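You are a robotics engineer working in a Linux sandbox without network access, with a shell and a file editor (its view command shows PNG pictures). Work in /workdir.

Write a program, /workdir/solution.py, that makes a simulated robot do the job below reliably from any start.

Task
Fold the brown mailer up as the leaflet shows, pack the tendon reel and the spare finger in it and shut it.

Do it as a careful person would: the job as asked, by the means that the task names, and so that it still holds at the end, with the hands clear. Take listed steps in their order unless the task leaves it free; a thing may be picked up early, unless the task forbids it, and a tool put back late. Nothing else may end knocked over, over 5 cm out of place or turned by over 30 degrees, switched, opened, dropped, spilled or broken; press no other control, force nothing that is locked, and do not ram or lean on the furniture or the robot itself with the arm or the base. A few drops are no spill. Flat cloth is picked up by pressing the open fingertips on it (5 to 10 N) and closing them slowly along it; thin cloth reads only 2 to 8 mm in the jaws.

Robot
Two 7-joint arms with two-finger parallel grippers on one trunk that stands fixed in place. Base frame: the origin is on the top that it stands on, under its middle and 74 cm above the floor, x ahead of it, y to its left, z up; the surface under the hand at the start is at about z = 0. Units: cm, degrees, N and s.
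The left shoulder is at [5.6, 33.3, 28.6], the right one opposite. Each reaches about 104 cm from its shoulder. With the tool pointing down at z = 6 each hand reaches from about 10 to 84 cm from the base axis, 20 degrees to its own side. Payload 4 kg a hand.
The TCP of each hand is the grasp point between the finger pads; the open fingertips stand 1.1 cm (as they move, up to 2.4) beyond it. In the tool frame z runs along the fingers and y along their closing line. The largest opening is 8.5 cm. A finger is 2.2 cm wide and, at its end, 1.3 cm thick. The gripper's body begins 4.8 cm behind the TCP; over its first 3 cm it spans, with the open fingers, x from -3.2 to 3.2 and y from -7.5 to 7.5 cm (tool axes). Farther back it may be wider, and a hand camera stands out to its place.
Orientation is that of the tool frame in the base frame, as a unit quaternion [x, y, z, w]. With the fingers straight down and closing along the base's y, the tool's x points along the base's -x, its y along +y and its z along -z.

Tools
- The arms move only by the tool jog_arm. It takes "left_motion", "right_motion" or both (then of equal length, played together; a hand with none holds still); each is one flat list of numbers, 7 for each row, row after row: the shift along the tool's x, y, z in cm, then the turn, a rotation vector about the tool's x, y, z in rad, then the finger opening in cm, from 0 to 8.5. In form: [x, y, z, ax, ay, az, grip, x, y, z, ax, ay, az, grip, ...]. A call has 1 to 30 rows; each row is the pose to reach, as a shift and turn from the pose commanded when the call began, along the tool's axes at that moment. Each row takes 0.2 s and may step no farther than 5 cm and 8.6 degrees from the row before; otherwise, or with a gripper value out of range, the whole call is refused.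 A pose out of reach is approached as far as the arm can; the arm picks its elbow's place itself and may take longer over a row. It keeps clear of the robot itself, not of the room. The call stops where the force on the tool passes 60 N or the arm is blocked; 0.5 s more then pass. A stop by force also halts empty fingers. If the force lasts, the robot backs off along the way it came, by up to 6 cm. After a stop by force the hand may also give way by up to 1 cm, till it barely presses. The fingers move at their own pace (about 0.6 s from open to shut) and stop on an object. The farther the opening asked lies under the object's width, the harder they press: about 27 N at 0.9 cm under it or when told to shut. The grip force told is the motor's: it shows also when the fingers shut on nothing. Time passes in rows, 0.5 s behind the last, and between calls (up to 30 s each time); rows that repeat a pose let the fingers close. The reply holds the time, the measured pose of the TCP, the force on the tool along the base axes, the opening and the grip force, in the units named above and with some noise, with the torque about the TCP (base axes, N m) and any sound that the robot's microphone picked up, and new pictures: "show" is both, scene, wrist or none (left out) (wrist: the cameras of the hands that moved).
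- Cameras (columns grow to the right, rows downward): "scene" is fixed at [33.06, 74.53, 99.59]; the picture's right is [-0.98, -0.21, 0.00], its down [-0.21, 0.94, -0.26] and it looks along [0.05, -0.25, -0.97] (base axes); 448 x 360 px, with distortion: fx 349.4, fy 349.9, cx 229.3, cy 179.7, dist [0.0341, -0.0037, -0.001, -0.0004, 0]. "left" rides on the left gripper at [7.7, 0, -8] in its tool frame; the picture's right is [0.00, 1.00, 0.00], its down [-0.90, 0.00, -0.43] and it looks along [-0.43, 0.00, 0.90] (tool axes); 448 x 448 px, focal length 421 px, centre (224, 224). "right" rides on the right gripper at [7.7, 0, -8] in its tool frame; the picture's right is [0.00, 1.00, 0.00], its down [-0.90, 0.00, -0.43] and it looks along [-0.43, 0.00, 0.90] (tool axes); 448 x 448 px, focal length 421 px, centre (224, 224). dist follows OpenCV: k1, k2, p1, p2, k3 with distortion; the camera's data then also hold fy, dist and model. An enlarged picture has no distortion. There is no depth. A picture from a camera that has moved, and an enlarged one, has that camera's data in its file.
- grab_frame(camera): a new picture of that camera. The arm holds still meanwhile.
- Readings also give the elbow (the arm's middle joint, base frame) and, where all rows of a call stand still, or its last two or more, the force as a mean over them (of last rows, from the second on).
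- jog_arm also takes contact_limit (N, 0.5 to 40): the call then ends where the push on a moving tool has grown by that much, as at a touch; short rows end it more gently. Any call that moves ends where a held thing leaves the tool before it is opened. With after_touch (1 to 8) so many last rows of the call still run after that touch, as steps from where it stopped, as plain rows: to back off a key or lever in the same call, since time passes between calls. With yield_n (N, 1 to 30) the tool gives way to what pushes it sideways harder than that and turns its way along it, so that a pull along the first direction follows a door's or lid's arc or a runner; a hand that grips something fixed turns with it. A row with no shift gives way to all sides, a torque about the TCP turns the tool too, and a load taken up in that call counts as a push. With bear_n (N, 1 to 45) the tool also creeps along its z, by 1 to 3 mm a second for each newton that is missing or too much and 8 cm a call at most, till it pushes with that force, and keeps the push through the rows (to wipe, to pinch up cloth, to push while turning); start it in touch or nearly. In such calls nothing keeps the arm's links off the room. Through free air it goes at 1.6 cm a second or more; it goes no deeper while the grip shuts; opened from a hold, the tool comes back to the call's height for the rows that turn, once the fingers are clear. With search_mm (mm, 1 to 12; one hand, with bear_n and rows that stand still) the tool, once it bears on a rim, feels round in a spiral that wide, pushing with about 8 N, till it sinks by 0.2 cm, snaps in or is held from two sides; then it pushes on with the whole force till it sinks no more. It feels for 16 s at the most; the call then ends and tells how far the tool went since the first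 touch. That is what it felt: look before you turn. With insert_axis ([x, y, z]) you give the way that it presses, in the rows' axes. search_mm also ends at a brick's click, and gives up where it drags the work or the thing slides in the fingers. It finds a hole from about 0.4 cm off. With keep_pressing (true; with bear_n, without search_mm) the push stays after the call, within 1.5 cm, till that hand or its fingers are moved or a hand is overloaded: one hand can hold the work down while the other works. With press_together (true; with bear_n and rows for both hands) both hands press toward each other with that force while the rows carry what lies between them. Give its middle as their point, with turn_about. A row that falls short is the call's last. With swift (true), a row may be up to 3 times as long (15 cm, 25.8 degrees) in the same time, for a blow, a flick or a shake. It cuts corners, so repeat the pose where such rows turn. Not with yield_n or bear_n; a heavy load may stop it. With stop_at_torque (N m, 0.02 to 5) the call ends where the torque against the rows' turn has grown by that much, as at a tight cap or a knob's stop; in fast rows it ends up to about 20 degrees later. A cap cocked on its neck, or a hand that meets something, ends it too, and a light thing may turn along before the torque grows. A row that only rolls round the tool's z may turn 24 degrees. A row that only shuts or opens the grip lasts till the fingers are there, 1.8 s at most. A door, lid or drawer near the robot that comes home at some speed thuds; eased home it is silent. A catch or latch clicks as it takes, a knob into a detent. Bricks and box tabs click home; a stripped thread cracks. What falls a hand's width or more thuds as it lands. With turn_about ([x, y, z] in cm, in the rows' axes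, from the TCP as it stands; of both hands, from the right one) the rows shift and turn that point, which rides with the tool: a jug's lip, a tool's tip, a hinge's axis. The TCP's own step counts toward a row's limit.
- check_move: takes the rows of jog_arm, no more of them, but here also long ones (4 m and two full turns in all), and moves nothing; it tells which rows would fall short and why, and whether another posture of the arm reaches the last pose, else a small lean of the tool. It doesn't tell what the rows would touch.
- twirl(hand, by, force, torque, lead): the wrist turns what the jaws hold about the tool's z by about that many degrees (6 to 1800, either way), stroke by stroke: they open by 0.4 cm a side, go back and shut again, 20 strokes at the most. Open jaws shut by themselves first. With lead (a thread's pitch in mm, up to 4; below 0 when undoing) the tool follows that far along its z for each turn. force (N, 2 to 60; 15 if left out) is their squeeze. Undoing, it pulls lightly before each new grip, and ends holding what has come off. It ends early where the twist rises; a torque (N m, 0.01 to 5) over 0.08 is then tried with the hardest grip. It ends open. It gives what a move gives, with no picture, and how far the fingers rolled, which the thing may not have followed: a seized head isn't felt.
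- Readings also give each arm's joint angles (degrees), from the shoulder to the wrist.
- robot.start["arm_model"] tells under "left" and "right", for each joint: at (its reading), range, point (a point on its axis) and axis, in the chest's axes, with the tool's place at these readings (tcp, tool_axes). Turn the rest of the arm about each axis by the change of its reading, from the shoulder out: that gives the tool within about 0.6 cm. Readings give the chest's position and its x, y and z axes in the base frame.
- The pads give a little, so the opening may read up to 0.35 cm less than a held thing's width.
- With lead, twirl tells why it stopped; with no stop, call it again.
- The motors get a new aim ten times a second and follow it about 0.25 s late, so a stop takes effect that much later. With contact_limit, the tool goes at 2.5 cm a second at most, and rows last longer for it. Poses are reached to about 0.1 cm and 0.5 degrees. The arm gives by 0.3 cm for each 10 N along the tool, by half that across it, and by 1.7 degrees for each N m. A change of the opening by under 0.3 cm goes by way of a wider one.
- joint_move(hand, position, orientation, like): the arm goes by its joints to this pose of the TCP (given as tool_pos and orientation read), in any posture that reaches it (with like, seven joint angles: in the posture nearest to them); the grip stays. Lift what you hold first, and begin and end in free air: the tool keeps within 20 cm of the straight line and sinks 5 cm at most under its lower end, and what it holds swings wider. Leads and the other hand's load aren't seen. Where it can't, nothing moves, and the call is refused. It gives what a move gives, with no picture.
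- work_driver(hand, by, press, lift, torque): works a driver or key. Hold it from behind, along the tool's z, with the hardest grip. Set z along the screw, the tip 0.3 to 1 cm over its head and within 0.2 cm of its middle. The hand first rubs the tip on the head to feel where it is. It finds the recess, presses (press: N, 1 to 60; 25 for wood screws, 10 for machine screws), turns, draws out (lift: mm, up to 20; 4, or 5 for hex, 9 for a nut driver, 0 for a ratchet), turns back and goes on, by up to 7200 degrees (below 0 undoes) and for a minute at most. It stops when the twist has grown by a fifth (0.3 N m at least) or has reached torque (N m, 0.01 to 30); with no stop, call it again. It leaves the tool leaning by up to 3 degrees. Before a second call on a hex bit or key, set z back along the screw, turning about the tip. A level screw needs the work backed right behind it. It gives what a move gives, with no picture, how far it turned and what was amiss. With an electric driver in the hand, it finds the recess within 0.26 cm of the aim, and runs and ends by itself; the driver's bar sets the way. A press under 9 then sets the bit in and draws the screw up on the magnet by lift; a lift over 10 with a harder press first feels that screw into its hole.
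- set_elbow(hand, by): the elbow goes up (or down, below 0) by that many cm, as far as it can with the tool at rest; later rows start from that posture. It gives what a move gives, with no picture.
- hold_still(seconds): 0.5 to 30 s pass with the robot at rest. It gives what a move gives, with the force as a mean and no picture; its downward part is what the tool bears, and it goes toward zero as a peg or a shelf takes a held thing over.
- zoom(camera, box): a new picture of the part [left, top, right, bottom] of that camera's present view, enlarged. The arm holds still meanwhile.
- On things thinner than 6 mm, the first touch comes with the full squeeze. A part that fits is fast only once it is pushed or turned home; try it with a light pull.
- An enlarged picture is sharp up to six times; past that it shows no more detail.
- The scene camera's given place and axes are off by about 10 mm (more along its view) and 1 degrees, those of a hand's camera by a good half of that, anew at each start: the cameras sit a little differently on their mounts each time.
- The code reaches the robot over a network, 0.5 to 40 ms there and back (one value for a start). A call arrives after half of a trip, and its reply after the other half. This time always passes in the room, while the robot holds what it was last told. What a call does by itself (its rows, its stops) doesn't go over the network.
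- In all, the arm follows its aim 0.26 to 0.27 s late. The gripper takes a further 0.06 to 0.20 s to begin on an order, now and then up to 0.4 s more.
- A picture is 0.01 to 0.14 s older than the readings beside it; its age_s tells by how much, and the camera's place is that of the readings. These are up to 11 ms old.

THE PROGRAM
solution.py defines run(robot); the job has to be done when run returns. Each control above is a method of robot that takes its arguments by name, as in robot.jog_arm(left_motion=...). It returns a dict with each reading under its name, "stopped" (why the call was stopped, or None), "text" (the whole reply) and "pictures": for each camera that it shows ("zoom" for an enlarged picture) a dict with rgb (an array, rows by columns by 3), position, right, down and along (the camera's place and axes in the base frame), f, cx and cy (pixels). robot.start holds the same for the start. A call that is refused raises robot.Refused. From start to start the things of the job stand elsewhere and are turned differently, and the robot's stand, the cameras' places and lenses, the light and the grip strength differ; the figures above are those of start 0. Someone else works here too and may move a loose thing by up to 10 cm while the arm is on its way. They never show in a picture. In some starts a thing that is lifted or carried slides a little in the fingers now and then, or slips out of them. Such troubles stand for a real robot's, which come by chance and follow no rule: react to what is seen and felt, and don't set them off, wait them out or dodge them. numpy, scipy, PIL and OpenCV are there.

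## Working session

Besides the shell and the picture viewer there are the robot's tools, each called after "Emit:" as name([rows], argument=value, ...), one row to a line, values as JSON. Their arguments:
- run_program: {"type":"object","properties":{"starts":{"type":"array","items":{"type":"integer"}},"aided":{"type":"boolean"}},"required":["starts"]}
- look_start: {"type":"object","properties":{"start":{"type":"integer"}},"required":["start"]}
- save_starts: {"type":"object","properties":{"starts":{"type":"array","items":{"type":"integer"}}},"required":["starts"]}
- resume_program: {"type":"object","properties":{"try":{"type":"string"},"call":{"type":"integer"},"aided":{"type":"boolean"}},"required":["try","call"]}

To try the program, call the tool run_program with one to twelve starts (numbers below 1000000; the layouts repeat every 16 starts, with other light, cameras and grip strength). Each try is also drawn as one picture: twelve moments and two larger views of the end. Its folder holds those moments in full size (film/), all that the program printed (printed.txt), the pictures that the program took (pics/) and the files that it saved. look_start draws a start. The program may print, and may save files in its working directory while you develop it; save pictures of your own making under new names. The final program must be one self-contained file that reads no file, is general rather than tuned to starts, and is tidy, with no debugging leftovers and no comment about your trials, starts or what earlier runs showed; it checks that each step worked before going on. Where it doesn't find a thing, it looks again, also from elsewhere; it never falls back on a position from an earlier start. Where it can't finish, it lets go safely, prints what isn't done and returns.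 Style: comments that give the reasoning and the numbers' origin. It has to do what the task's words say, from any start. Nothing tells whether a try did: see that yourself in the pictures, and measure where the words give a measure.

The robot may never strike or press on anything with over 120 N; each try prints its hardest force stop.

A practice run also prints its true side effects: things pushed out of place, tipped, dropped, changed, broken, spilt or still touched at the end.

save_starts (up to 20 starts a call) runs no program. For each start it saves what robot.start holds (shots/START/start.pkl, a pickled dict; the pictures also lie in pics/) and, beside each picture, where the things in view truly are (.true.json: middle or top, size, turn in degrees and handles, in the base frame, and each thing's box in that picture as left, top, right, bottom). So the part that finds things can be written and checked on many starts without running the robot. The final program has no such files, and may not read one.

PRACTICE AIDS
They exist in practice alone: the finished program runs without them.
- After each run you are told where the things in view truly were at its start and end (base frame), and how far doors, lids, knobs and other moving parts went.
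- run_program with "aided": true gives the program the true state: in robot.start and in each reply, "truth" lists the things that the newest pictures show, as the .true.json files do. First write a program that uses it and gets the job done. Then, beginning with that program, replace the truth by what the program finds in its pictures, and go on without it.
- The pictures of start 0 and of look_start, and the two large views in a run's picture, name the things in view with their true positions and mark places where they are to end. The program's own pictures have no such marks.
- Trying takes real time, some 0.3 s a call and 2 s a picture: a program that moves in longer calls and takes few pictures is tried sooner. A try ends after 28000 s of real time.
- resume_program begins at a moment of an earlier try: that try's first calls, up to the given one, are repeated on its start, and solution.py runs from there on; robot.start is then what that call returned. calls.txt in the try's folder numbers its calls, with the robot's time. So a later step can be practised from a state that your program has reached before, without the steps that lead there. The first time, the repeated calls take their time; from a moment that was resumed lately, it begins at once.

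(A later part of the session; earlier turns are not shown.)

```bash
cd /workdir && cat src/g_job.py
```

```text
# ---------------------------------------------------------------------------- holding and sliding the card

class Holding(Looking):
    def __init__(self, robot):
        super().__init__(robot)
        self.folds = {}                   # the angles that the steps so far were meant to leave
        self.anchor = None                # the holder's pose and the site when it first touched
        self.false_alarms = 0

    def moved_meanwhile(self, hands=HANDS):
        """Whether a glance before touching the card called for a proper look, which is then done."""
        if self.false_alarms or not self.card_has_moved(hands):
            self.false_alarms = 0
            return False
        before = self.site
        self.find_card()
        self.false_alarms = site_distance(self.site, before) < 1.5
        return True

    def take_hold(self, hand, hold, force):
        arms = self.arms
        pose = placed(self.site, hold.pose)
        if hold.kind in ('pinch', 'lid'):
            astride = backed_off(placed(self.site, hold.hover), -7)
            if arms.move(hand, [astride], contact_limit=5):
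                raise Trouble('a finger met the edge that it was to pass')
            arms.move(hand, [pose._replace(grip=3.5)] + [pose] * 5)
            self.anchor, self.held = (pose, self.site), (hand, hold)
            if not 0.08 < arms.pose(hand).grip < 0.7:
                raise Trouble('the jaws did not shut on the card')
            if hold.kind == 'pinch':
                self.seen = {**self.seen, 'front wall': 90}
        else:
            arms.move(hand, [pose._replace(p=pose.p + Z * 0.7)], stride=1.5)
            if not arms.touch(hand, -1.3 * Z, 2.5):
                raise Trouble('nothing to hold down where the card should be')
            self.anchor, self.held, self.seen = (arms.pose(hand), self.site), (hand, hold), {**self.seen, 'base': 0}
            arms.keep_pressing(hand, force)
            self.even_out(hand, force)
        self.follow_holder()

    def even_out(self, hand, force):
        """The arm twists under load: share the push between both tips and take out any drag."""
        arms = self.arms
        for _ in range(3):
            pose, push, aim = arms.pose(hand), arms.force(hand), arms.aim[hand]
            tip = pose.p + pose.R[:, 2] * tip_z(pose.grip)
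            axis = unit(np.cross(pose.R[:, 1], Z))
            torque = (arms.torque(hand) - np.cross(tip - pose.p, push)) @ axis
            if abs(torque) < 0.8 * force and norm(push[:2]) < 0.15 * force:
                break
            turn = rot(axis, torque * 0.02)                       # the wrist gives 0.017 degrees per N cm
            evened = Pose(tip + turn @ (aim.p - tip) + push * [1, 1, 0] / 35, turn @ aim.R, aim.grip)
            arms.keep_pressing(hand, force, evened)

    def follow_holder(self):
        """The card goes with the fingers that hold it, which give a little under load."""
        (then, site), now = self.anchor, self.arms.pose(self.held[0])
        turn = wrap(heading(now.R @ then.R.T @ X))
        tips = [pose.p + pose.R[:, 2] * tip_z(now.grip) for pose in (then, now)]
        centre = tips[1] + rot(Z, turn) @ (site * [1, 1, 0] - tips[0])
        self.site = np.array([*centre[:2], site[2] + turn])

    def let_go(self):
        if not self.held:
            return
        arms, (hand, hold) = self.arms, self.held
        arms.settle(hand)
        if hold.kind in ('pinch', 'lid'):
            arms.move(hand, [arms.aim[hand]._replace(grip=3.5)] * 3 + [backed_off(placed(self.site, hold.hover), -7)] * 2)
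            if hold.kind == 'pinch' and not locked(self.seen):
                self.seen = {**self.seen, 'front wall': 73}       # it springs back until a side holds it
        else:
            arms.bear(hand, [arms.aim[hand]] * 6, 2.5)            # ease off first, or the card is flicked along
            self.follow_holder()
            arms.shift(hand, Z * 1.5, stride=0.5)
        self.held = None
        arms.move(hand, [placed(self.site, hold.hover)], stride=2)

    def slide(self, slides, goal):
        """Draw the card to another site, taking a new hold wherever the last one runs out."""
        arms, route, holds, k = self.arms, slides.route(goal), slides.holds, 0
        poses = placed(route[:, None], stacked([hold.pose for hold in holds]))
        margin = {hand: np.transpose([slides.hold_margin(hand, hold, route) for hold in holds]) for hand in HANDS}
        # Where one hold has to take over from another, a narrower margin will do for a moment.
        allowance = np.clip(0.8 - np.hstack(list(margin.values())).max(1, keepdims=True), 0, 1)
        while k < len(route) - 1:
            options = []
            for hand in HANDS:
                least = np.minimum.accumulate((margin[hand] + allowance)[k:])
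                options += [(run - 1, min(least[run - 1, j], 3) - holds[j].pose.R[2, 2] * 4, hand, j)
                            for j, run in enumerate((least > 0.1).sum(0)) if run > 1]
            if not options:
                raise Trouble('no hand can slide the card any further')
            run, _, hand, j = max(options)
            self.let_go()
            way = [Pose(poses.p[i, j], poses.R[i, j], OPEN) for i in range(k, k + run + 1)]
            if not self.travel(hand, placed(self.site, holds[j].hover), then=way):
                raise Trouble('no free way to the card')
            if k == 0 and self.moved_meanwhile([hand]):
                raise Trouble('the card has been moved')
            self.take_hold(hand, holds[j], 8)
            # Aim at the planned sites, whatever the hold has done to the card.
            aim = arms.aim[hand]
            grasp = Pose(to_local(self.site, aim.p), rot(Z, -self.site[2]) @ aim.R, aim.grip)
            rows = [placed(site, grasp) for site in route[k + run:k:-3][::-1]]
            if slides.pinched:
                arms.move(hand, [row._replace(p=row.p + Z * 0.1) for row in rows] + rows[-1:])
            else:
                arms.bear(hand, [aim._replace(p=row.p) for row in rows], 8, stride=0.5)
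            self.follow_holder()
            self.let_go()
            k += run


# ---------------------------------------------------------------------------- bending

class Bending(Holding):
    def press_edge(self, hand, beside, out, push):
        """Slide a fingertip along the table until it presses on the card's edge.

        The card is 2.4 mm thick and the arm finds its aim to 1 mm, so the tip's height is set by
        force: it bears lightly on the table, where the arm gives 1 cm for 33 N.
        """
        arms = self.arms
        arms.move(hand, [beside._replace(p=beside.p + Z * 0.6)], stride=1.5)
        if not arms.touch(hand, -1.0 * Z, 2.5):                   # beyond the table's edge: go by the known height
            overhangs = self.room.table.depth(beside.p + beside.R[:, 2] * 2.4) < -3
            arms.move(hand, shifted([beside], Z * (-0.3 if overhangs else 0.03)))
            arms.bear(hand, [arms.aim[hand]] * 14, push, -out)
            return True
        table = arms.pose(hand).p[2]
        lightly = min(0.5 * push, 4)
        arms.shift(hand, Z * (arms.force(hand)[2] - lightly) / 33)
        arms.shift(hand, -out * 0.8, stride=0.4)
        for attempt in range(6):
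            force, above = arms.force(hand), arms.pose(hand).p[2] - table
            if above > CARD / 2:
                return False
            # More than this, and the push might all be the table's friction.
            if attempt and 0.8 < force[2] < push and force @ out > max(0.6 * force[2] + 0.3 * push, 0.7 * push):
                return True
            rise = (force[2] - lightly) / 33 - max(above, 0) * (force[2] < 0.8)
            arms.bear(hand, [arms.aim[hand]._replace(p=arms.aim[hand].p + Z * rise)] * 10, push, -out)
        return True

    def start_flap(self, hand, lift, beside):
        """Lift a flat flap by its edge until it stays a little above the table.

        Returns where the tool met the edge, or None if the edge slipped off.
        """
        arms, turn = self.arms, rot(Z, self.site[2])
        out = turn @ lift.out
        pressing = self.press_edge(hand, beside, out, lift.push)
        felt, edge, carried = arms.pose(hand), arms.aim[hand], False
        if pressing:
            give = lift.push / 22                                 # arm and card give 1 cm for 22 N
            arc = [edge._replace(p=edge.p + out * give + turn @ swung(
                       lift, {name: share * angle for name, angle in lift.top.items()}, give))
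                   for share in np.r_[np.arange(0.04, 0.6, 0.05), 0.7, 0.85, 1, 1, 1]]
            if lift.panel != 'tuck flap':
                arms.bear(hand, arc, lift.push, -out)
            else:                                                 # a constant push would buckle the lid
                arms.move(hand, arc)
            carried = norm(arms.force(hand)) > 2
            arms.move(hand, [*arc[-4:-8:-1], arc[-7]._replace(p=arc[-7].p + out * (give + 2.2))])
        arms.move(hand, [beside._replace(p=felt.p + out * 1.8 + Z * 0.7)])
        arms.settle(hand)
        return felt.p if carried else None

    def wall_path(self, step, hand, path):
        """Start a wall that lies flat, and return the rest of its stroke from where the edge is felt."""
        arms, lift, front = self.arms, LIFTS[step.subject], step.subject == 'front wall'
        out, offset = rot(Z, self.site[2]) @ lift.out, 0
        if not is_begun(lift, step.before):
            # The lid may be up even though it slipped off, and then the finger would pass under it.
            felts = (self.start_flap(hand, lift, path[1]) for _ in range(4 if front else 1))
            felt = next((felt for felt in felts if felt is not None), None)
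            if felt is None:
                raise Trouble('the edge slipped off the finger')
            offset = felt - path[2].p
        elif front or swung(lift, {**step.before, 'base': 0})[2] > 5.5:
            return path[4:]
        # Take the edge anew, now well up on the finger.
        path[7] = path[7]._replace(p=path[7].p + out * 0.3)
        arms.move(hand, shifted(path[4:8], offset), stride=2.5)
        arms.bear(hand, [arms.aim[hand]] * 9, 0.7 * lift.push, -out)
        return shifted(path[8:], offset + out * ((arms.aim[hand].p - path[7].p - offset) @ out + 0.3))

    def raise_side(self, step, hand, path):
        """The holder tilts the card about the far side's crease meanwhile."""
        arms, holder = self.arms, OTHER[hand]
        out, level = rot(Z, self.site[2]) @ X * SIGN[step.subject], arms.aim[holder]
        tilt = self.site * [1, 1, 0] - out * HALF_X, rot(np.cross(out, Z), SIDE_TILT)
        path, offset = [swivelled(pose, *tilt) for pose in path], 0
        arms.move(holder, [swivelled(level, *tilt)] * 2, swing=1)
        arms.move(hand, [path[1]], stride=1.5)
        if side_point(step.subject, self.seen)[1] < 1.2:          # still flat: feel for its edge
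            arms.bear(hand, [arms.aim[hand]] * 12, 3.5, -out)
            offset = out * np.clip((arms.aim[hand].p - path[2].p) @ out + 0.2, -1, 1)
        stopped = arms.move(hand, shifted(path[3:], offset))
        arms.move(holder, [level] * 2, swing=1)
        return stopped

    def roll_side(self, hand, path):
        """If the tab has not clicked, take the side higher up and drag it down again while the jaws shut."""
        arms, clicks, bottom = self.arms, self.arms.clicks, path[-5]
        again = [(0, 1.1)] * 4 + [(1, 1.1), (2.2, 1.1), (2.2, 1.1)] + [(2.2 - 0.2 * k, max(0.9 - 0.15 * k, 0)) for k in range(12)]
        stopped = arms.move(hand, path[2:-4])
        for _ in range(3):
            if not stopped and arms.clicks == clicks:
                stopped = arms.move(hand, [Pose(bottom.p + Z * up, bottom.R, grip) for up, grip in again])
        return stopped or arms.move(hand, path[-4:])

    def bend(self, step, plan):
        arms, hand = self.arms, plan.worker
        path = [placed(self.site, pose) for pose in plan.stroke]
        if step.kind == 'wall':
            path = self.wall_path(step, hand, path)
        elif step.kind != 'side' and arms.move(hand, [path[1]], contact_limit=5):
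            raise Trouble('a finger met the card too early')
        step.stroked = True
        if step.kind == 'wall':
            stopped = arms.move(hand, path)
        elif step.kind == 'side':
            stopped = self.raise_side(step, hand, path)
        elif step.kind == 'roll':
            stopped = self.roll_side(hand, path)
        elif step.kind == 'square':
            arms.touch(hand, -1.7 * Z, 3)
            arms.bear(hand, shifted([path[2]] * 4 + path[3:-2] + [path[-3]] * 3, arms.aim[hand].p - path[2].p), 10)
            stopped = arms.move(hand, path[-2:], stride=0.5)
        elif step.kind == 'seat':
            arms.touch(hand, -1.4 * Z, 3)
            arms.bear(hand, [arms.aim[hand]] * 14, min(15 + 8 * len(step.tried), 45))
            stopped = arms.move(hand, path[3:], stride=0.5)
        elif step.kind == 'upright':
            # Near 150 degrees the ears come up against the sides; from there on it takes force and time.
            lowest = np.argmin([pose.p[2] for pose in path])
            arms.move(hand, path[2:lowest])
            arms.bear(hand, [arms.aim[hand]] * 60, 35)
            stopped = arms.move(hand, path[lowest:])
        else:
            stopped = arms.move(hand, path[2:])
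        self.seen = {**self.seen, **{name: angle for name, angle in step.bent.items() if angle != step.before.get(name)}}
        if self.held:
            self.follow_holder()
        if stopped:
            raise Trouble(stopped)


# ---------------------------------------------------------------------------- packing

class Packing(Bending):
    def __init__(self, robot):
        super().__init__(robot)
        self.carried = None               # (item, hand, the pose that it was picked up in)
        self.left_at = None               # where an item last left the jaws
        self.bumps = []                   # grasps in which the hand met something on its way down
        self.packed = []

    def squeeze_room(self, hand, poses):
        """The hand's balls are 0.7 cm too fat round the fingers, while its plug stands 1 cm out of them at a counter's height."""
        balls = arm_balls(hand, *poses)[0]
        return np.minimum(comfort(self.room, hand, poses, -0.7), self.room.arm_gap(balls, grid=self.room.furniture) - 1)

    def picks(self, item, hand, strokes, card_dots):
        """For each stroke, the best pose to pick an item up in and its margin."""
        sites, found = self.lying[item] + np.outer(item.yaws, Z), []
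        self.mind(set(self.lying) - {item})
        for *_, pose in strokes:
            poses = placed(sites, Pose(pose.p - (*item.place, OVER_FLOOR), pose.R, np.full(len(sites), min(pose.grip + 3.2, OPEN))))
            margin = np.min([self.squeeze_room(hand, poses._replace(p=poses.p + Z * up)) for up in (0, 4, 9)], 0)
< truncated lines 276-345 >
... * int(margin > 0.3)
        self.mind(self.lying)
        for _, hand, path, end in sorted(options, key=lambda option: -option[0])[:3]:
            if self.travel(hand, path[0], then=path):
                if not self.arms.move(hand, [path[1]], contact_limit=6):
                    self.arms.move(hand, [path[2]], contact_limit=6)
                self.arms.move(hand, path[3:], stride=2)
                return self.locate(item, end + site * Z)
        raise Trouble(f'no hand can get at the {item.name}')

    def set_aside(self, item, swept):
        """Take an item to a free spot of the table, well away from these points."""
        strokes = pack_step(item, {}).prepare().strokes
        options = [(min(margin, 2.5) - lean_of(pose.R) / 50, hand, k) for hand in HANDS
                   for k, (pose, margin) in enumerate(self.picks(item, hand, strokes, self.card_dots())) if margin > 0.1]
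        if not options:
            return self.nudge(item)
        _, hand, k = max(options)
        stroke = strokes[k]
        self.pick(item, hand, stroke)
        spots = level_grid((15, 0), 75, 3).reshape(-1, 3)
        spots = spots[(self.room.table.depth(spots) > 7) & (self.room.gap(spots + Z) > 7)]
        sites = np.concatenate([spots + Z * yaw for yaw in range(0, 360, 45)])
        poses = placed(sites, Pose(stroke[-1].p - (*item.place, 0), stroke[-1].R, np.full(len(sites), item.size[1] - SQUEEZE)))
        away = spatial.KDTree(swept[:, :2]).query(sites[:, :2])[0]
        merit = (np.interp(away, [0, 9, 22], [0, 60, 73]) + np.interp(comfort(self.room, hand, poses), [0, 0.7, 2], [-99, 0, 15])
                 + np.minimum(self.room.table.depth(poses.p), 12) - 0.15 * norm(poses.p - self.arms.pose(hand).p)
                 + np.minimum(poses.p[:, 0], 15) + np.minimum(norm((sites - SHOULDER[OTHER[hand]])[:, :2]), 30))   # not behind the trunk, nor under the other arm
        for k in np.argsort(-merit)[:40:8]:
            pose = picked(poses, k)
            if self.travel(hand, pose._replace(p=pose.p + Z * 7), then=[pose]):
                self.set_down(pose)
                return self.locate(item, self.left_at)
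        raise Trouble(f'no free way to set the {item.name} aside')

    def pack(self, step, plan):
        item, hand = step.subject, plan.worker
        self.pick(item, hand, plan.stroke)
        for _ in range(3):
            path = [placed(self.site, pose._replace(grip=item.size[1] - SQUEEZE)) for pose in plan.stroke]
            if not self.travel(hand, path[0], then=path):
                raise Trouble('no free way to the box')
            if not self.moved_meanwhile([hand]):
                break
        self.set_down(path[-1])

    def is_packed(self, item):
        """Look into the box.  If the item is not there, it is looked for on the table."""
        views = []
        for _ in range(2):
            spot = to_world(self.site, (*item.place, 1.7))
            views += self.look_at_spot(spot, 30, views, 2.5)
            site, match = find_item(views[-1:], item, None, spot) if views else (spot, 0)
            if match > 0.55 and (abs(to_local(self.site, site * [1, 1, 0]))[:2] < (HALF_X - 2, HALF_Y - 0.5)).all():
                return True
        return False


# ---------------------------------------------------------------------------- the job

class Job(Packing):
    def slides(self, tight):
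        """Until the front wall stands, the card is as good as flat."""
        return Slides(self.room, self.site, self.folds and {**self.seen, 'base': 0, 'front wall': 88}, tight)

    def in_the_way(self, slides, cell):
        """The points that the card sweeps on its way to a site, and the items near them."""
        swept = to_world(slides.route(cell)[:, None], slides.rim).reshape(-1, 3)
        return swept, [item for item, site in self.lying.items() if norm((swept - site)[:, :2]).min() < 13]

    def clear_the_way(self, steps, wanted):
        """Set aside the items that keep the card from a site for the first of these steps.  Returns those."""
        self.arms.refresh()
        self.mind([])
        slides = self.slides(tight=True)
        cell = better_site(self.room, slides, steps, wanted)
        swept, items = (None, []) if cell is None else self.in_the_way(slides, cell)
        self.mind(self.lying)
        for item in items:
            self.set_aside(item, swept)
        return items

    def make_room(self, steps):
        """In tight quarters: look further, move the items, and at last make do with a narrow margin."""
        for these, wanted in ((steps, 0.9), (steps[:1], 0.25)):
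            if self.reposition(these, wanted, True) or (self.lying and self.clear_the_way(these, wanted) and self.reposition(these, wanted, True)):
                return
        if steps[0].kind == 'pack':
            self.set_aside(steps[0].subject, self.card_dots())    # to where it is easier to pick up
        steps[0].barred.clear()

    def reposition(self, steps, wanted=0.9, tight=False):
        """Slide the card to a site that suits these steps, if there is one."""
        self.arms.refresh()
        slides = self.slides(tight)
        self.rate_picks(steps, raised_dots({}))
        cell = better_site(self.room, slides, steps, wanted, self.lying.values() if steps[0].kind == 'pack' else ())
        if cell is not None and slides.cost[cell] > 0:
            for item in self.in_the_way(slides, cell)[1]:
                before = self.lying[item]
                self.locate(item, insist=False)                   # the card itself may hide it
                if norm((self.lying[item] - before)[:2]) > 1:
                    raise Trouble(f'the {item.name} has been moved')
            self.slide(slides, cell)
            self.find_card()
        return cell is not None

    def rate_picks(self, steps, card_dots):
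        """A way to set an item in the box is only as good as the pick that it needs."""
        for step in steps:
            if step.kind == 'pack':
                step.limit = {hand: np.minimum([3 * margin for _, margin in self.picks(step.subject, hand, step.prepare().strokes, card_dots)], 3)
                              for hand in HANDS}

    def choose(self, steps):
        """The ways to do the first of these steps, after sliding the card if it has none where it lies."""
        step = steps[0]
        if step.kind != 'pack':                                   # until then the items are in the way of some sites
            steps = list(itertools.takewhile(lambda later: later.kind != 'pack', steps))

        def options():
            self.rate_picks([step], self.card_dots())
            return list(itertools.islice(plans(self.room, step, self.site, self.held), 0, 24, 6))

        found = [] if any(site_distance(self.site, site) < 3 for site in step.barred) else options()
        if found and found[0].margin >= 0.8:
            return found
        self.let_go()
        if not (self.reposition(steps) or found):
            self.make_room(steps)
        return options()

    def get_ready(self, plan):
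        """Bring both hands to the start of a plan, if there is a way, without a new hold being taken yet."""
        holder, start = OTHER[plan.worker], placed(self.site, plan.stroke[0])
        if self.held and self.held[0] == holder and self.held[1] is plan.hold and self.try_flights([(plan.worker, start)]):
            return True
        self.let_go()
        if plan.hold is None:
            return self.travel(plan.worker, start, then=[placed(self.site, pose) for pose in plan.stroke])
        return self.meet({plan.worker: start, holder: placed(self.site, plan.hold.hover)})

    def attempt(self, steps):
        """One try at the first of these steps.  Returns whether the hands got as far as doing it."""
        self.pondering_since = None
        for item in LOOKS:
            if item not in self.lying and item not in self.packed:
                self.locate(item, self.left_at)
        step, options = steps[0], self.choose(steps)
        if step.kind in ('pack', 'wall') and len(step.tried) % 3 == 2:
            step.barred.append(self.site)                         # after a third failure, try it elsewhere
        if step.kind == 'pack' and options:
            self.let_go()
            step.tried.append((options[0].worker, options[0].number))
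            self.pack(step, options[0])
            return True
        plan = next(filter(self.get_ready, options), None)
        if plan is None:
            step.barred.append(self.site)
            raise Trouble('no free way to the card' if options else 'no place where the hands can do it')
        if not self.held and self.moved_meanwhile(HANDS if plan.hold else [plan.worker]):
            return False
        step.tried.append((plan.worker, plan.number))
        if plan.hold and not self.held:
            self.take_hold(OTHER[plan.worker], plan.hold, 25 if plan.hold.kind == 'rim' else 36)
        self.bend(step, plan)
        return True

    def worked(self, step, clicked):
        """Look at what a try has done."""
        if step.kind == 'pack':
            if step.subject not in self.lying and self.is_packed(step.subject):
                self.packed.append(step.subject)
                return True
            self.find_card()
            self.locate(step.subject, self.lying.get(step.subject, self.left_at))
            return False
        if self.held and self.held[1].kind != 'pinch':            # that one serves for many steps, and hides little
            self.let_go()
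        self.find_card(step)
        unheard = step.kind in ('roll', 'seat') and not clicked and len(step.tried) < 4
        return step.is_done(self.seen) and not unheard

    def back_off(self):
        """After a mishap: put down what is carried and take both hands off the card."""
        arms = self.arms
        for hand in HANDS:
            arms.settle(hand, True)
        if self.carried:
            item, hand, taken = self.carried
            self.left_at = arms.pose(hand).p
            if self.is_holding(item, hand) and self.travel(hand, taken._replace(p=taken.p + Z * 6)):
                self.set_down(taken._replace(p=taken.p + Z * OVER_FLOOR))
                self.note(item, self.left_at * [1, 1, 0])
            arms.loads, self.carried = {}, None
        for hand in HANDS:
            if arms.pose(hand).p[2] < 24 and not (self.held and self.held[0] == hand):
                arms.grip(hand, min(arms.pose(hand).grip + 3.5, OPEN))
                arms.move(hand, [backed_off(arms.aim[hand], 7)], stride=1.5)
        self.let_go()

    def recover(self):
        self.pondering_since = None
        for _ in range(2):
            with contextlib.suppress(Trouble):
                return self.back_off()

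    def judge(self, step, clicked):
        """A mishap on the way to a look is no reason to give up yet."""
        for _ in range(2):
            try:
                return self.worked(step, clicked)
            except Trouble:
                self.recover()
        return self.worked(step, clicked)

    def mend(self, step):
        """One try at putting right what a step depends on; it may work without."""
        def as_seen(*names):
            return {**step.before, **{name: round(self.seen[name]) for name in names if name in self.seen}}

        def try_once(helper):
            with contextlib.suppress(Trouble):
                self.do([helper, step], 1)

        if step.kind == 'upright' and not can_take_lid(self.seen):
            try_once(wall_step('back wall', as_seen(*step.touched)))
        if step.kind in ('side', 'roll') and not locked(self.seen) and self.seen['back wall'] < SQUARE:
            try_once(square_step(as_seen('back wall', 'left back ear', 'right back ear', *step.touched)))
        if step.kind == 'roll' and self.seen[f'{step.subject} outer wall'] < 20 and self.seen[f'{step.subject} inner wall'] < 14:
            try_once(side_step(step.subject, 'side', step.before))

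    def open_ears(self, folds):
        """Look again at the ears of the sides that are still to be rolled.  Returns the steps that have to be repeated."""
        undone = []
        for side in self.loose_sides():
            ears = [repeatable(folds, ear_step, side, end) for end in ('back', 'front')]
            for ear in ears:
                ear.stroked = True
            self.find_card(*ears)
            undone += [ear.again(self.seen) for ear in ears if not ear.is_done(self.seen)]
        return undone

    def loose_sides(self):
        return [side for side in SIGN if f'{side} outer wall' not in locked(self.seen)]

    def restore(self, step):
        """A fold can come undone while another one is made.  Make it again before this step builds on it."""
        for _ in range(3):
            try:
                if step.kind == 'side':
                    undone = self.open_ears(step.before)
                elif step.kind in ('pack', 'wing', 'tuck', 'shut'):
                    undone = [repeatable(step.before, side_step, side, 'roll').again(self.seen) for side in self.loose_sides()]
                else:
                    undone = []
                if not undone:
                    return
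                self.do([undone[0], step], 4)
            except Trouble:
                self.recover()

    def do(self, steps, tries=10):
        """Try the first of these steps until it is seen to have worked."""
        step, clicks = steps[0], self.arms.clicks
        for count in range(tries):
            if tries > 1:
                self.mend(step)
            # These strokes depend on the shape that a try, or the step before, has left.
            if (step.kind == 'upright' or (count and step.kind in ('wall', 'ear', 'roll', 'seat', 'shut'))
                    or (step.kind == 'roll' and self.seen[f'{step.subject} outer wall'] < 37)):
                step = step.again(self.seen)
            step.stroked = False
            try:
                if not self.attempt([step, *steps[1:]]):
                    continue
                why = 'it did not stay'
            except Trouble as trouble:
                why = str(trouble)
                self.recover()
            if self.judge(step, self.arms.clicks > clicks):
                self.folds = step.after
                return
            print(f'Trying again to {step.title}: {why}.')
        raise Trouble('it failed time and again')


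def run(robot):
    job, steps = Job(robot), leaflet_steps()
    try:
        job.survey()
        while steps:
            job.restore(steps[0])
            job.do(steps)
            steps.pop(0)
        job.rise()
        print('Not done: a side of the box has sprung open.' if job.loose_sides() else 'The mailer is folded, packed and shut.')
    except Trouble as trouble:
        print(f'Giving up: {trouble}. Not done:', '; '.join(step.title for step in steps) or 'taking the hands away')
        job.recover()
        with contextlib.suppress(Trouble):
            job.rise()
```

```bash
cd /workdir && ./build && cat dev/mock.py | head -120 && cat dev/log.py
```

```text
import sys,glob,os,pickle,time
os.makedirs('/tmp/mock',exist_ok=True); S=int(sys.argv[1]); os.makedirs(f'/tmp/mock/{S}',exist_ok=True); os.chdir(f'/tmp/mock/{S}')
for f in sorted(glob.glob('/workdir/src/[a-g]_*.py'))+['/workdir/dev/tables.py']: exec(compile(open(f).read(),f,'exec'))
rng=np.random.default_rng(S); L={k:np.array(v,float) for k,v in LAY[S%16].items()}; L.setdefault('leaflet',np.array(LEAF.get(S%16,(0,0,0)),float))
STEP=['']; FLOORS=pickle.load(open('/workdir/dev/floors.pkl','rb'))
class Robot:
    class Refused(Exception): pass
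    def __init__(s):
        st=pickle.load(open(f'/workdir/shots/{S%16}/start.pkl','rb')); s.t=0
        s.P={h:Pose(np.array(st[h+'_tool_pos'])+[0,0,15],Rotation.from_quat(st[h+'_orientation']).as_matrix(),8.5) for h in HANDS}; s.start=s.read()
    def read(s,stopped=None):
        r=dict(t=s.t,stopped=stopped,text='click'*('side' in STEP[0]))
        for h,P in s.P.items(): r|={h+'_tool_pos':P.p,h+'_orientation':Rotation.from_matrix(P.R).as_quat(),h+'_grip_width':P.grip,h+'_wrist_force':[0,0,0],h+'_wrist_torque':[0,0,0],h+'_elbow':posture(h,P.p,P.R)[0],h+'_joint angles':[0]*7}
        return r
    def hold_still(s,seconds): return s.read()
    def jog_arm(s,**k):
        h=[h for h in HANDS if h+'_motion' in k][0]; rows=np.reshape(k[h+'_motion'],(-1,7)); P=JOB[0].arms.aim[h]; r=rows[-1]; s.t+=.5+.2*len(rows); stop=None; d=P.R@r[:3]
        assert len(rows)<=30 and 0<=rows[:,6].min() and rows[:,6].max()<=8.5
        if k.get('contact_limit',9)<3: d=d*.55; stop='touch as much as was asked'
        if 'bear_n' in k: w=P.R@k['insert_axis']; d=d-w*k['bear_n']*(.015+.015*(w@P.R[:,2])**2)
        g={3.8:5,.6:1.8}.get(round(r[6],3),max(r[6],.23))
        s.P[h]=Pose(P.p+d,P.R@Rotation.from_rotvec(r[3:6]).as_matrix(),g); return s.read(stop)
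def view(self,hand): return hand_camera(self.arms.pose(hand),COLUMNS)
Looking.view=view
def survey(j):
    j.room=j.arms.room=Room(table_of(S),L['leaflet']); j.room.set_floor(FLOORS[S%16]); j.site=L['brown mailer']+(S>15)*rng.normal(size=3)*[2,2,3]
    for i in LOOKS: j.note(i,L[i.name]+(S>15)*rng.normal(size=3)*[2,2,20])
    c=[]
    for h in HANDS*3: c+=j.look_at_card(c,[h])
    print('calibration views',len(c),file=LOGF)
    for i in LOOKS: j.locate(i)
Looking.survey=survey
def read_card(v,site,folds,names=None): return Fit(site+(S>15)*rng.normal(size=3)*[.3,.3,1],folds,1.*bool(v),.1)
def fit_card(v,site,folds,reach=0): return Fit(site,folds,1.,.1)
def find_item(v,item,table,near): return np.array([*near[:2],near[2] if table else 0]),1.
Arms.elbows=lambda s,h,rows:posture(h,*stacked(rows)[:2])[0]
Arms.raise_elbow=lambda *a:None
Holding.even_out=lambda *a:None
Bending.start_flap=lambda self,h,lift,b:b.p-rot(Z,self.site[2])@lift.out*1.3
SAVE=False
exec(compile(open('/workdir/dev/log.py').read(),'log.py','exec'))
@wrapm(Looking,'look_at')
def _(old,self,*a,**k):
    t=time.time(); NT[0]=0; r=old(self,*a,**k)
    if not r or NT[0]>1 or time.time()-t>3: log('   look',a[1],len(r),'tries',NT[0],f'{time.time()-t:.1f}s')
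    return r
NT=[0]
@wrapm(Job,'attempt')
def _(old,self,steps):
    STEP[0]=steps[0].title; return old(self,steps)
@wrapm(Flying,'try_flights')
def _(old,self,f):
    NT[0]+=1; return old(self,f)
if len(sys.argv)>2:
    D=pickle.load(open(sys.argv[2],'rb')); _ls2=leaflet_steps; leaflet_steps=lambda:_ls2()[D['k']:]
    def _res(j):
        JOB[0]=j; TAG[0]='x'; j.room=j.arms.room=Room(Table(*D['table']),D['leaflet']); j.room.set_floor(D.get('floor',FLOORS[S%16])); j.site,j.folds,j.seen=D['site'],D['folds'],D['seen']
        for i in LOOKS: j.note(i,D['lying'].get(i.name))
        j.packed=[i for i in LOOKS if i not in j.lying]
        j.held=D['held'] and (D['held'][0],HOLDS[D['held'][1]]); j.anchor=D['anchor'] and (Pose(*D['anchor'][0]),D['anchor'][1])
        j.arms.aim={h:Pose(*p) for h,p in D['aim'].items()}; j.arms.robot.P=dict(j.arms.aim); j.arms.reading=j.arms.robot.read()
    Looking.survey=_res
_ar=air_route; NA=[0]
def air_route(room,hand,start,goal,other,dots,load,*a):
    t=time.time(); r=_ar(room,hand,start,goal,other,dots,load,*a)
    if r is None:
        NA[0]+=1; log(f'      no route {NA[0]}',hand,polar(hand,start).round(),polar(hand,goal).round(),len(load),f'{time.time()-t:.1f}s')
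        pickle.dump((tuple(room.table),room.leaflet,{i.name:s for i,s in JOB[0].lying.items()},hand,tuple(start),tuple(goal),other,dots,load),open(f'route{NA[0]}.pkl','wb'))
    return r
run(Robot()); _print(S,'  ',f'{time.time()-T0:.0f}s cpu, sim {JOB[0].arms.reading["t"]:.0f}s, calls {NCALL[0]}',__import__('resource').getrusage(0).ru_maxrss//1024,'MB')

# ======================= development logging (works aided and unaided) =======================
import pickle,os,time,sys,traceback,base64
np.set_printoptions(precision=2,suppress=True,linewidth=200)
TRUTH={}; NCALL=[-1]; REC=[]; T0=time.time(); JOB=[None]; TAG=['survey']; LOGF=open('log.txt','w')
CHEAT=globals().get('CHEAT',False); STATE=globals().get('STATE'); SAVE=globals().get('SAVE',True)
def log(*a): print(f'{JOB[0].arms.reading["t"]:4.0f}s c{NCALL[0]}',*a,file=LOGF,flush=True)
def note_truth(r):
    for t in r.get('truth') or []:
        if t['name']!='lid': TRUTH[t['name'].replace('brown mailer ','')]=t
def wrapm(cls,name):
    def deco(f):
        old=getattr(cls,name); setattr(cls,name,lambda self,*a,**k:f(old,self,*a,**k))
    return deco
@wrapm(Arms,'call')
def _(old,self,control,**k):
    NCALL[0]+=1; b4=self.reading; r=old(self,control,**k); note_truth(r)
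    if 'left_tool_pos' in r:
        K=[f'{h}_{w}' for h in HANDS for w in('tool_pos','orientation','joint angles','elbow')]
        if 'left_joint angles' in r: pickle.dump((NCALL[0],control,k,{h:tuple(p) for h,p in self.aim.items()},{q:b4[q] for q in K},{q:r[q] for q in K},r['stopped']),open('moves.pkl','ab'))
        for h in HANDS:
            g=JOB[0].room.gap(np.array(r[f'{h}_elbow'],float)[None],JOB[0].room.furniture)[0]
            if g<8 and f'{h}_motion' in k: log(f'   elbow {h} {g:.1f} from furniture, {norm(posture(h,*self.pose(h)[:2])[0]-r[f"{h}_elbow"]):.1f} off')
    if len(r['text'])>9 and ('click' in r['text'] or 'thud' in r['text']): log('   heard',[l[:60] for l in r['text'].split('\n') if 'click' in l or 'thud' in l])
    if r.get('stopped') and 'as much as was asked' not in r['stopped']: log('   stop:',r['stopped'][:110])
    for ln in r['text'].split('\n'):
        if control=='jog_arm' and ('out of reach' in ln or 'sound' in ln.lower()): log('   ~',ln[:130])
    return r
SHORT=lambda n:''.join(w[0] for w in n.split()) if n not in('lid','left lid wing','right lid wing') else {'lid':'lid','left lid wing':'lwing','right lid wing':'rwing'}[n]
def tfolds(): return {k:t['now'] for k,t in TRUTH.items() if k in PANELS and 'now' in t}
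def tsite(n): t=TRUTH[n]; return np.array([*t['centre'][:2],t['yaw']],float)
def serr(site,n='brown mailer'):
    if n not in TRUTH: return np.zeros(3)
    t=tsite(n); return np.r_[to_local(t,site*[1,1,0])[:2],wrap(site[2]-t[2])].round(1)+0.
@wrapm(Looking,'view')
def _(old,self,hand):
    v=old(self,hand)
    if SAVE and TAG[0]!='survey':
        REC.append(dict(tag=TAG[0],call=NCALL[0],hand=hand,p=v.p,R=v.R,f=v.f,centre=v.centre,balls=v.balls,png=cv2.imencode('.png',v.rgb)[1],
                    error=v.lens.error.copy(),wood=v.lens.wood,site=self.site.copy(),seen=dict(self.seen),truth={k:(t.get('now'),t.get('centre'),t.get('yaw')) for k,t in TRUTH.items()}))
        pickle.dump(REC[-1],open('rec.pkl','ab')); REC.clear()
    return v
@wrapm(Looking,'survey')
def _(old,self):
    JOB[0]=self; note_truth(self.arms.robot.start); old(self)
    log('survey',self.site,serr(self.site),self.room.table,self.room.leaflet,[(s,serr(s,i.name)) for i,s in self.lying.items()],[l.error for l in self.lenses.values()]); TAG[0]='x'
FITS=[]
_rc=read_card
def read_card(*a): FITS.append(_rc(*a)); return FITS[-1]
NF=[0]
@wrapm(Looking,'find_card')
def _(old,self,*steps):
    names=family([n for s in steps for n in s.goal]); step=steps[0] if steps else None
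    NF[0]+=1; was,TAG[0]=TAG[0],('find',NF[0],step and step.title); FITS.clear(); before=self.site; fail=None
    try: old(self,*steps)
    except Trouble as t: fail=t
    TAG[0]=was; T=tfolds(); e=serr(self.site)
    log(f'  find{NF[0]}','prior',serr(before),'err',e,' '.join(f'{f.share:.2f}/{f.doubt:.2f}' for f in FITS),' '.join(f'{SHORT(k)}={v:.0f}'+(f'({T[k]:.0f})' if k in T else '') for k,v in self.seen.items() if k in names or k=='back wall' or abs(v-T.get(k,v))>6 or (not T and names)),fail or '')
    if CHEAT:
        if fail or norm(e*[1,1,.2])>.45: log('  CHEAT site'); self.site=tsite('brown mailer')
        self.seen={k:T.get(k,v) or .1 for k,v in self.seen.items()}
    elif fail: raise fail
_fc=fit_card
def fit_card(*a,**k): LASTFIT[:]=LASTFIT[-1:]+[_fc(*a,**k)]; return LASTFIT[-1]
LASTFIT=[]
@wrapm(Looking,'card_has_moved')
def _(old,self,*a):
    NF[0]+=1; was,TAG[0]=TAG[0],('glance',NF[0],()); r=old(self,*a); TAG[0]=was; f,g=LASTFIT[-2:]
    log(f'  glance{NF[0]}','prior',serr(self.site),'fit',serr(f.site),f'{f.share:.2f}/{f.doubt:.2f} free {g.share:.2f}','ALARM' if r else '')
    return norm(serr(self.site)*[1,1,.2])>.6 if CHEAT else r
_fi=find_item
def find_item(views,item,*a):
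    r=_fi(views,item,*a)
    if TAG[0]!='survey': log('  item',item.name,r[0],f'{r[1]:.2f}',serr(r[0],item.name))
    return r
@wrapm(Holding,'slide')
def _(old,self,sl,c): log('  slide',sl.cost[c].round(),sl.start,sl.sites[c]); old(self,sl,c)
@wrapm(Holding,'take_hold')
def _(old,self,hand,hold,force):
    old(self,hand,hold,force); H=hold.pose; log('  hold',hand,hold.kind,(H.p+H.R[:,2]*2).round(1),f'lean {lean_of(H.R):.0f} g {self.arms.pose(hand).grip:.2f}')
@wrapm(Bending,'start_flap')
def _(old,self,*a):
    r=old(self,*a)
    if r is None: log('  flap slipped')
    return r
@wrapm(Bending,'bend')
def _(old,self,step,plan):
    R=plan.stroke[2].R; log('  bend',plan.worker,f'm {plan.margin:.1f}','axis',-R[:,2].round(1),'cam',R[:,0].round(1),'tip',(plan.stroke[2].p+R[:,2]*2.4).round(1)); old(self,step,plan)
@wrapm(Packing,'set_down')
def _(old,self,pose):
    h=self.carried[1]; t=self.arms.touch
    def tt(*a,**k):
        b=self.arms.force(h); r=t(*a,**k); log('  touch',r,'z',self.arms.pose(h).p[2].round(2),'of',(pose.p[2]-OVER_FLOOR).round(2),b,self.arms.force(h)); return r
    self.arms.touch=tt
    try: old(self,pose)
    finally: del self.arms.touch
@wrapm(Packing,'set_aside')
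def _(old,self,item,swept): log('  set aside',item.name); old(self,item,swept); log('  now at',self.lying[item],norm((swept-self.lying[item])[:,:2]).min().round(1))
@wrapm(Job,'attempt')
def _(old,self,steps):
    try: return old(self,steps)
    except Trouble as t: log('  TROUBLE',t); raise
@wrapm(Job,'worked')
def _(old,self,step,clicked):
    r=old(self,step,clicked)
    if step.kind=='pack' and step.subject.name in TRUTH: t=TRUTH[step.subject.name]; log('  in box',to_local(tsite('brown mailer'),t['centre']),wrap(t['yaw']-tsite('brown mailer')[2]))
    if not r: log('  NOT DONE')
    return r
@wrapm(Job,'do')
def _(old,self,steps,*a):
    if a: log('== helper:',steps[0].title); return old(self,steps,*a)
    k=17-len(steps); h=self.held and (self.held[0],[i for i,x in enumerate(HOLDS) if x is self.held[1]][0])
    pickle.dump(dict(k=k,call=NCALL[0],site=self.site,folds=self.folds,seen=self.seen,held=h,anchor=self.anchor and (tuple(self.anchor[0]),self.anchor[1]),aim={h:tuple(p) for h,p in self.arms.aim.items()},
        table=tuple(self.room.table),leaflet=self.room.leaflet,floor=self.room.floor,lying={i.name:s for i,s in self.lying.items()},lens={h:(l.error,l.wood) for h,l in self.lenses.items()},pressing=self.arms.pressing,truth=TRUTH,
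        reading={k:v for k,v in self.arms.reading.items() if k not in('pictures','truth','text','arm_model')}),open(f'state{k}.pkl','wb'))
    log(f'== {k} {steps[0].title} [{time.time()-T0:.0f}s]',self.site.round(1))
    if k>=globals().get('LAST',99): raise Trouble('dev stop')
    old(self,steps)
ARM_MODEL={'left': {'at': [-21.21, 26.53, 20.82, 86.28, -9.77, 68.96, -136.46], 'range': [[-175.0, 175.0], [-126.0, 126.0], [-175.0, 175.0], [2.0, 145.0], [-175.0, 175.0], [-117.0, 117.0], [-175.0, 175.0]], 'point': [[6.0, 33.0, -12.83], [5.81, 33.5, 0.0], [14.34, 37.49, 18.83], [23.5, 40.41, 37.55], [38.01, 53.33, 29.97], [45.19, 60.13, 26.17], [45.2, 60.13, 9.43]], 'axis': [[0.0, 0.0, -1.0], [-0.3618, 0.9323, 0.0], [0.4164, 0.1616, 0.8947], [-0.6346, 0.7563, 0.1588], [0.6767, 0.6431, -0.3586], [-0.6888, 0.725, 0.0004], [0.0001, 0.0006, -1.0]], 'slides': [False, False, False, False, False, False, False], 'tcp': [45.21, 60.14, -4.78], 'tool_axes': [[-1.0, 0.0002, -0.0001], [0.0002, 1.0, 0.0006], [0.0001, 0.0006, -1.0]]}, 'right': {'at': [49.74, 24.94, -0.73, 71.02, 0.36, 84.02, 129.58], 'range': [[-175.0, 175.0], [-126.0, 126.0], [-175.0, 175.0], [2.0, 145.0], [-175.0, 175.0], [-117.0, 117.0], [-175.0, 175.0]], 'point': [[6.0, -33.0, -12.83], [6.41, -33.35, 0.0], [12.63, -26.99, 19.08], [17.87, -19.82, 38.16], [30.58, -3.43, 36.0], [37.28, 4.71, 34.9], [37.28, 4.71, 18.16]], 'axis': [[0.0, 0.0, 1.0], [-0.7632, 0.6462, 0.0], [-0.2724, -0.3217, -0.9068], [-0.7705, 0.6374, 0.0054], [-0.6335, -0.7668, 0.1037], [-0.771, 0.6369, -0.001], [-0.0011, 0.0002, 1.0]], 'slides': [False, False, False, False, False, False, False], 'tcp': [37.3, 4.71, 3.95], 'tool_axes': [[-1.0, -0.0004, -0.0011], [-0.0004, 1.0, -0.0002], [0.0011, -0.0002, -1.0]]}}
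if STATE:
    D={}; _ls=leaflet_steps
    def leaflet_steps(): return _ls()[D['k']:]
    @wrapm(Arms,'__init__')
    def _(old,self,robot,room):
        D.update(pickle.loads(base64.b64decode(STATE[min(STATE,key=lambda t:abs(t-robot.start.get('t',0)))]))); print('t',robot.start.get('t'),list(STATE),file=LOGF)
        if 'left_tool_pos' not in robot.start: robot.start.update(D['reading'])
        robot.start.setdefault('arm_model',ARM_MODEL); old(self,robot,room)
    def _resume(j):
        JOB[0]=j; TAG[0]='x'; TRUTH.update(D['truth']); NCALL[0]=D['call']; j.room=j.arms.room=Room(Table(*D['table']),D['leaflet']); j.room.set_floor(D['floor']); j.site,j.folds,j.seen=D['site'],D['folds'],D['seen']
        for i in LOOKS: j.note(i,D['lying'].get(i.name))
        j.packed=[i for i in LOOKS if i not in j.lying]
        j.held=D['held'] and (D['held'][0],HOLDS[D['held'][1]]); j.anchor=D['anchor'] and (Pose(*D['anchor'][0]),D['anchor'][1]); j.arms.pressing=D['pressing']
        j.arms.aim={h:Pose(*p) for h,p in D['aim'].items()}
        for h,l in j.lenses.items(): l.error,l.wood=D['lens'][h]
    Looking.survey=_resume
_run=run
_print=print
def print(*a,**k):
    if 'file' in k: return _print(*a,**k)
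    log('PRINT',*a); t=' '.join(map(str,a))
    if not t.startswith('Trying'): _print(t[:110])
def run(robot):
    import ctypes,glob,cProfile
    cv2.setNumThreads(1)
    for f in glob.glob(os.path.dirname(np.__file__)+'/../numpy.libs/*openblas*'): ctypes.CDLL(f).scipy_openblas_set_num_threads64_(1)
    P=cProfile.Profile() if globals().get('PROF') else None
    try:
        P.runcall(_run,robot) if P else _run(robot)
        P and P.dump_stats('run.prof')
    except Exception: traceback.print_exc(file=LOGF); LOGF.flush(); print('CRASH',traceback.format_exc()[-300:])
    log('end',f'[{time.time()-T0:.0f}s, cpu {time.process_time():.0f}, {__import__("resource").getrusage(0).ru_maxrss//1024} MB]',' '.join(f'{SHORT(k)}={v:.0f}' for k,v in tfolds().items()))
```

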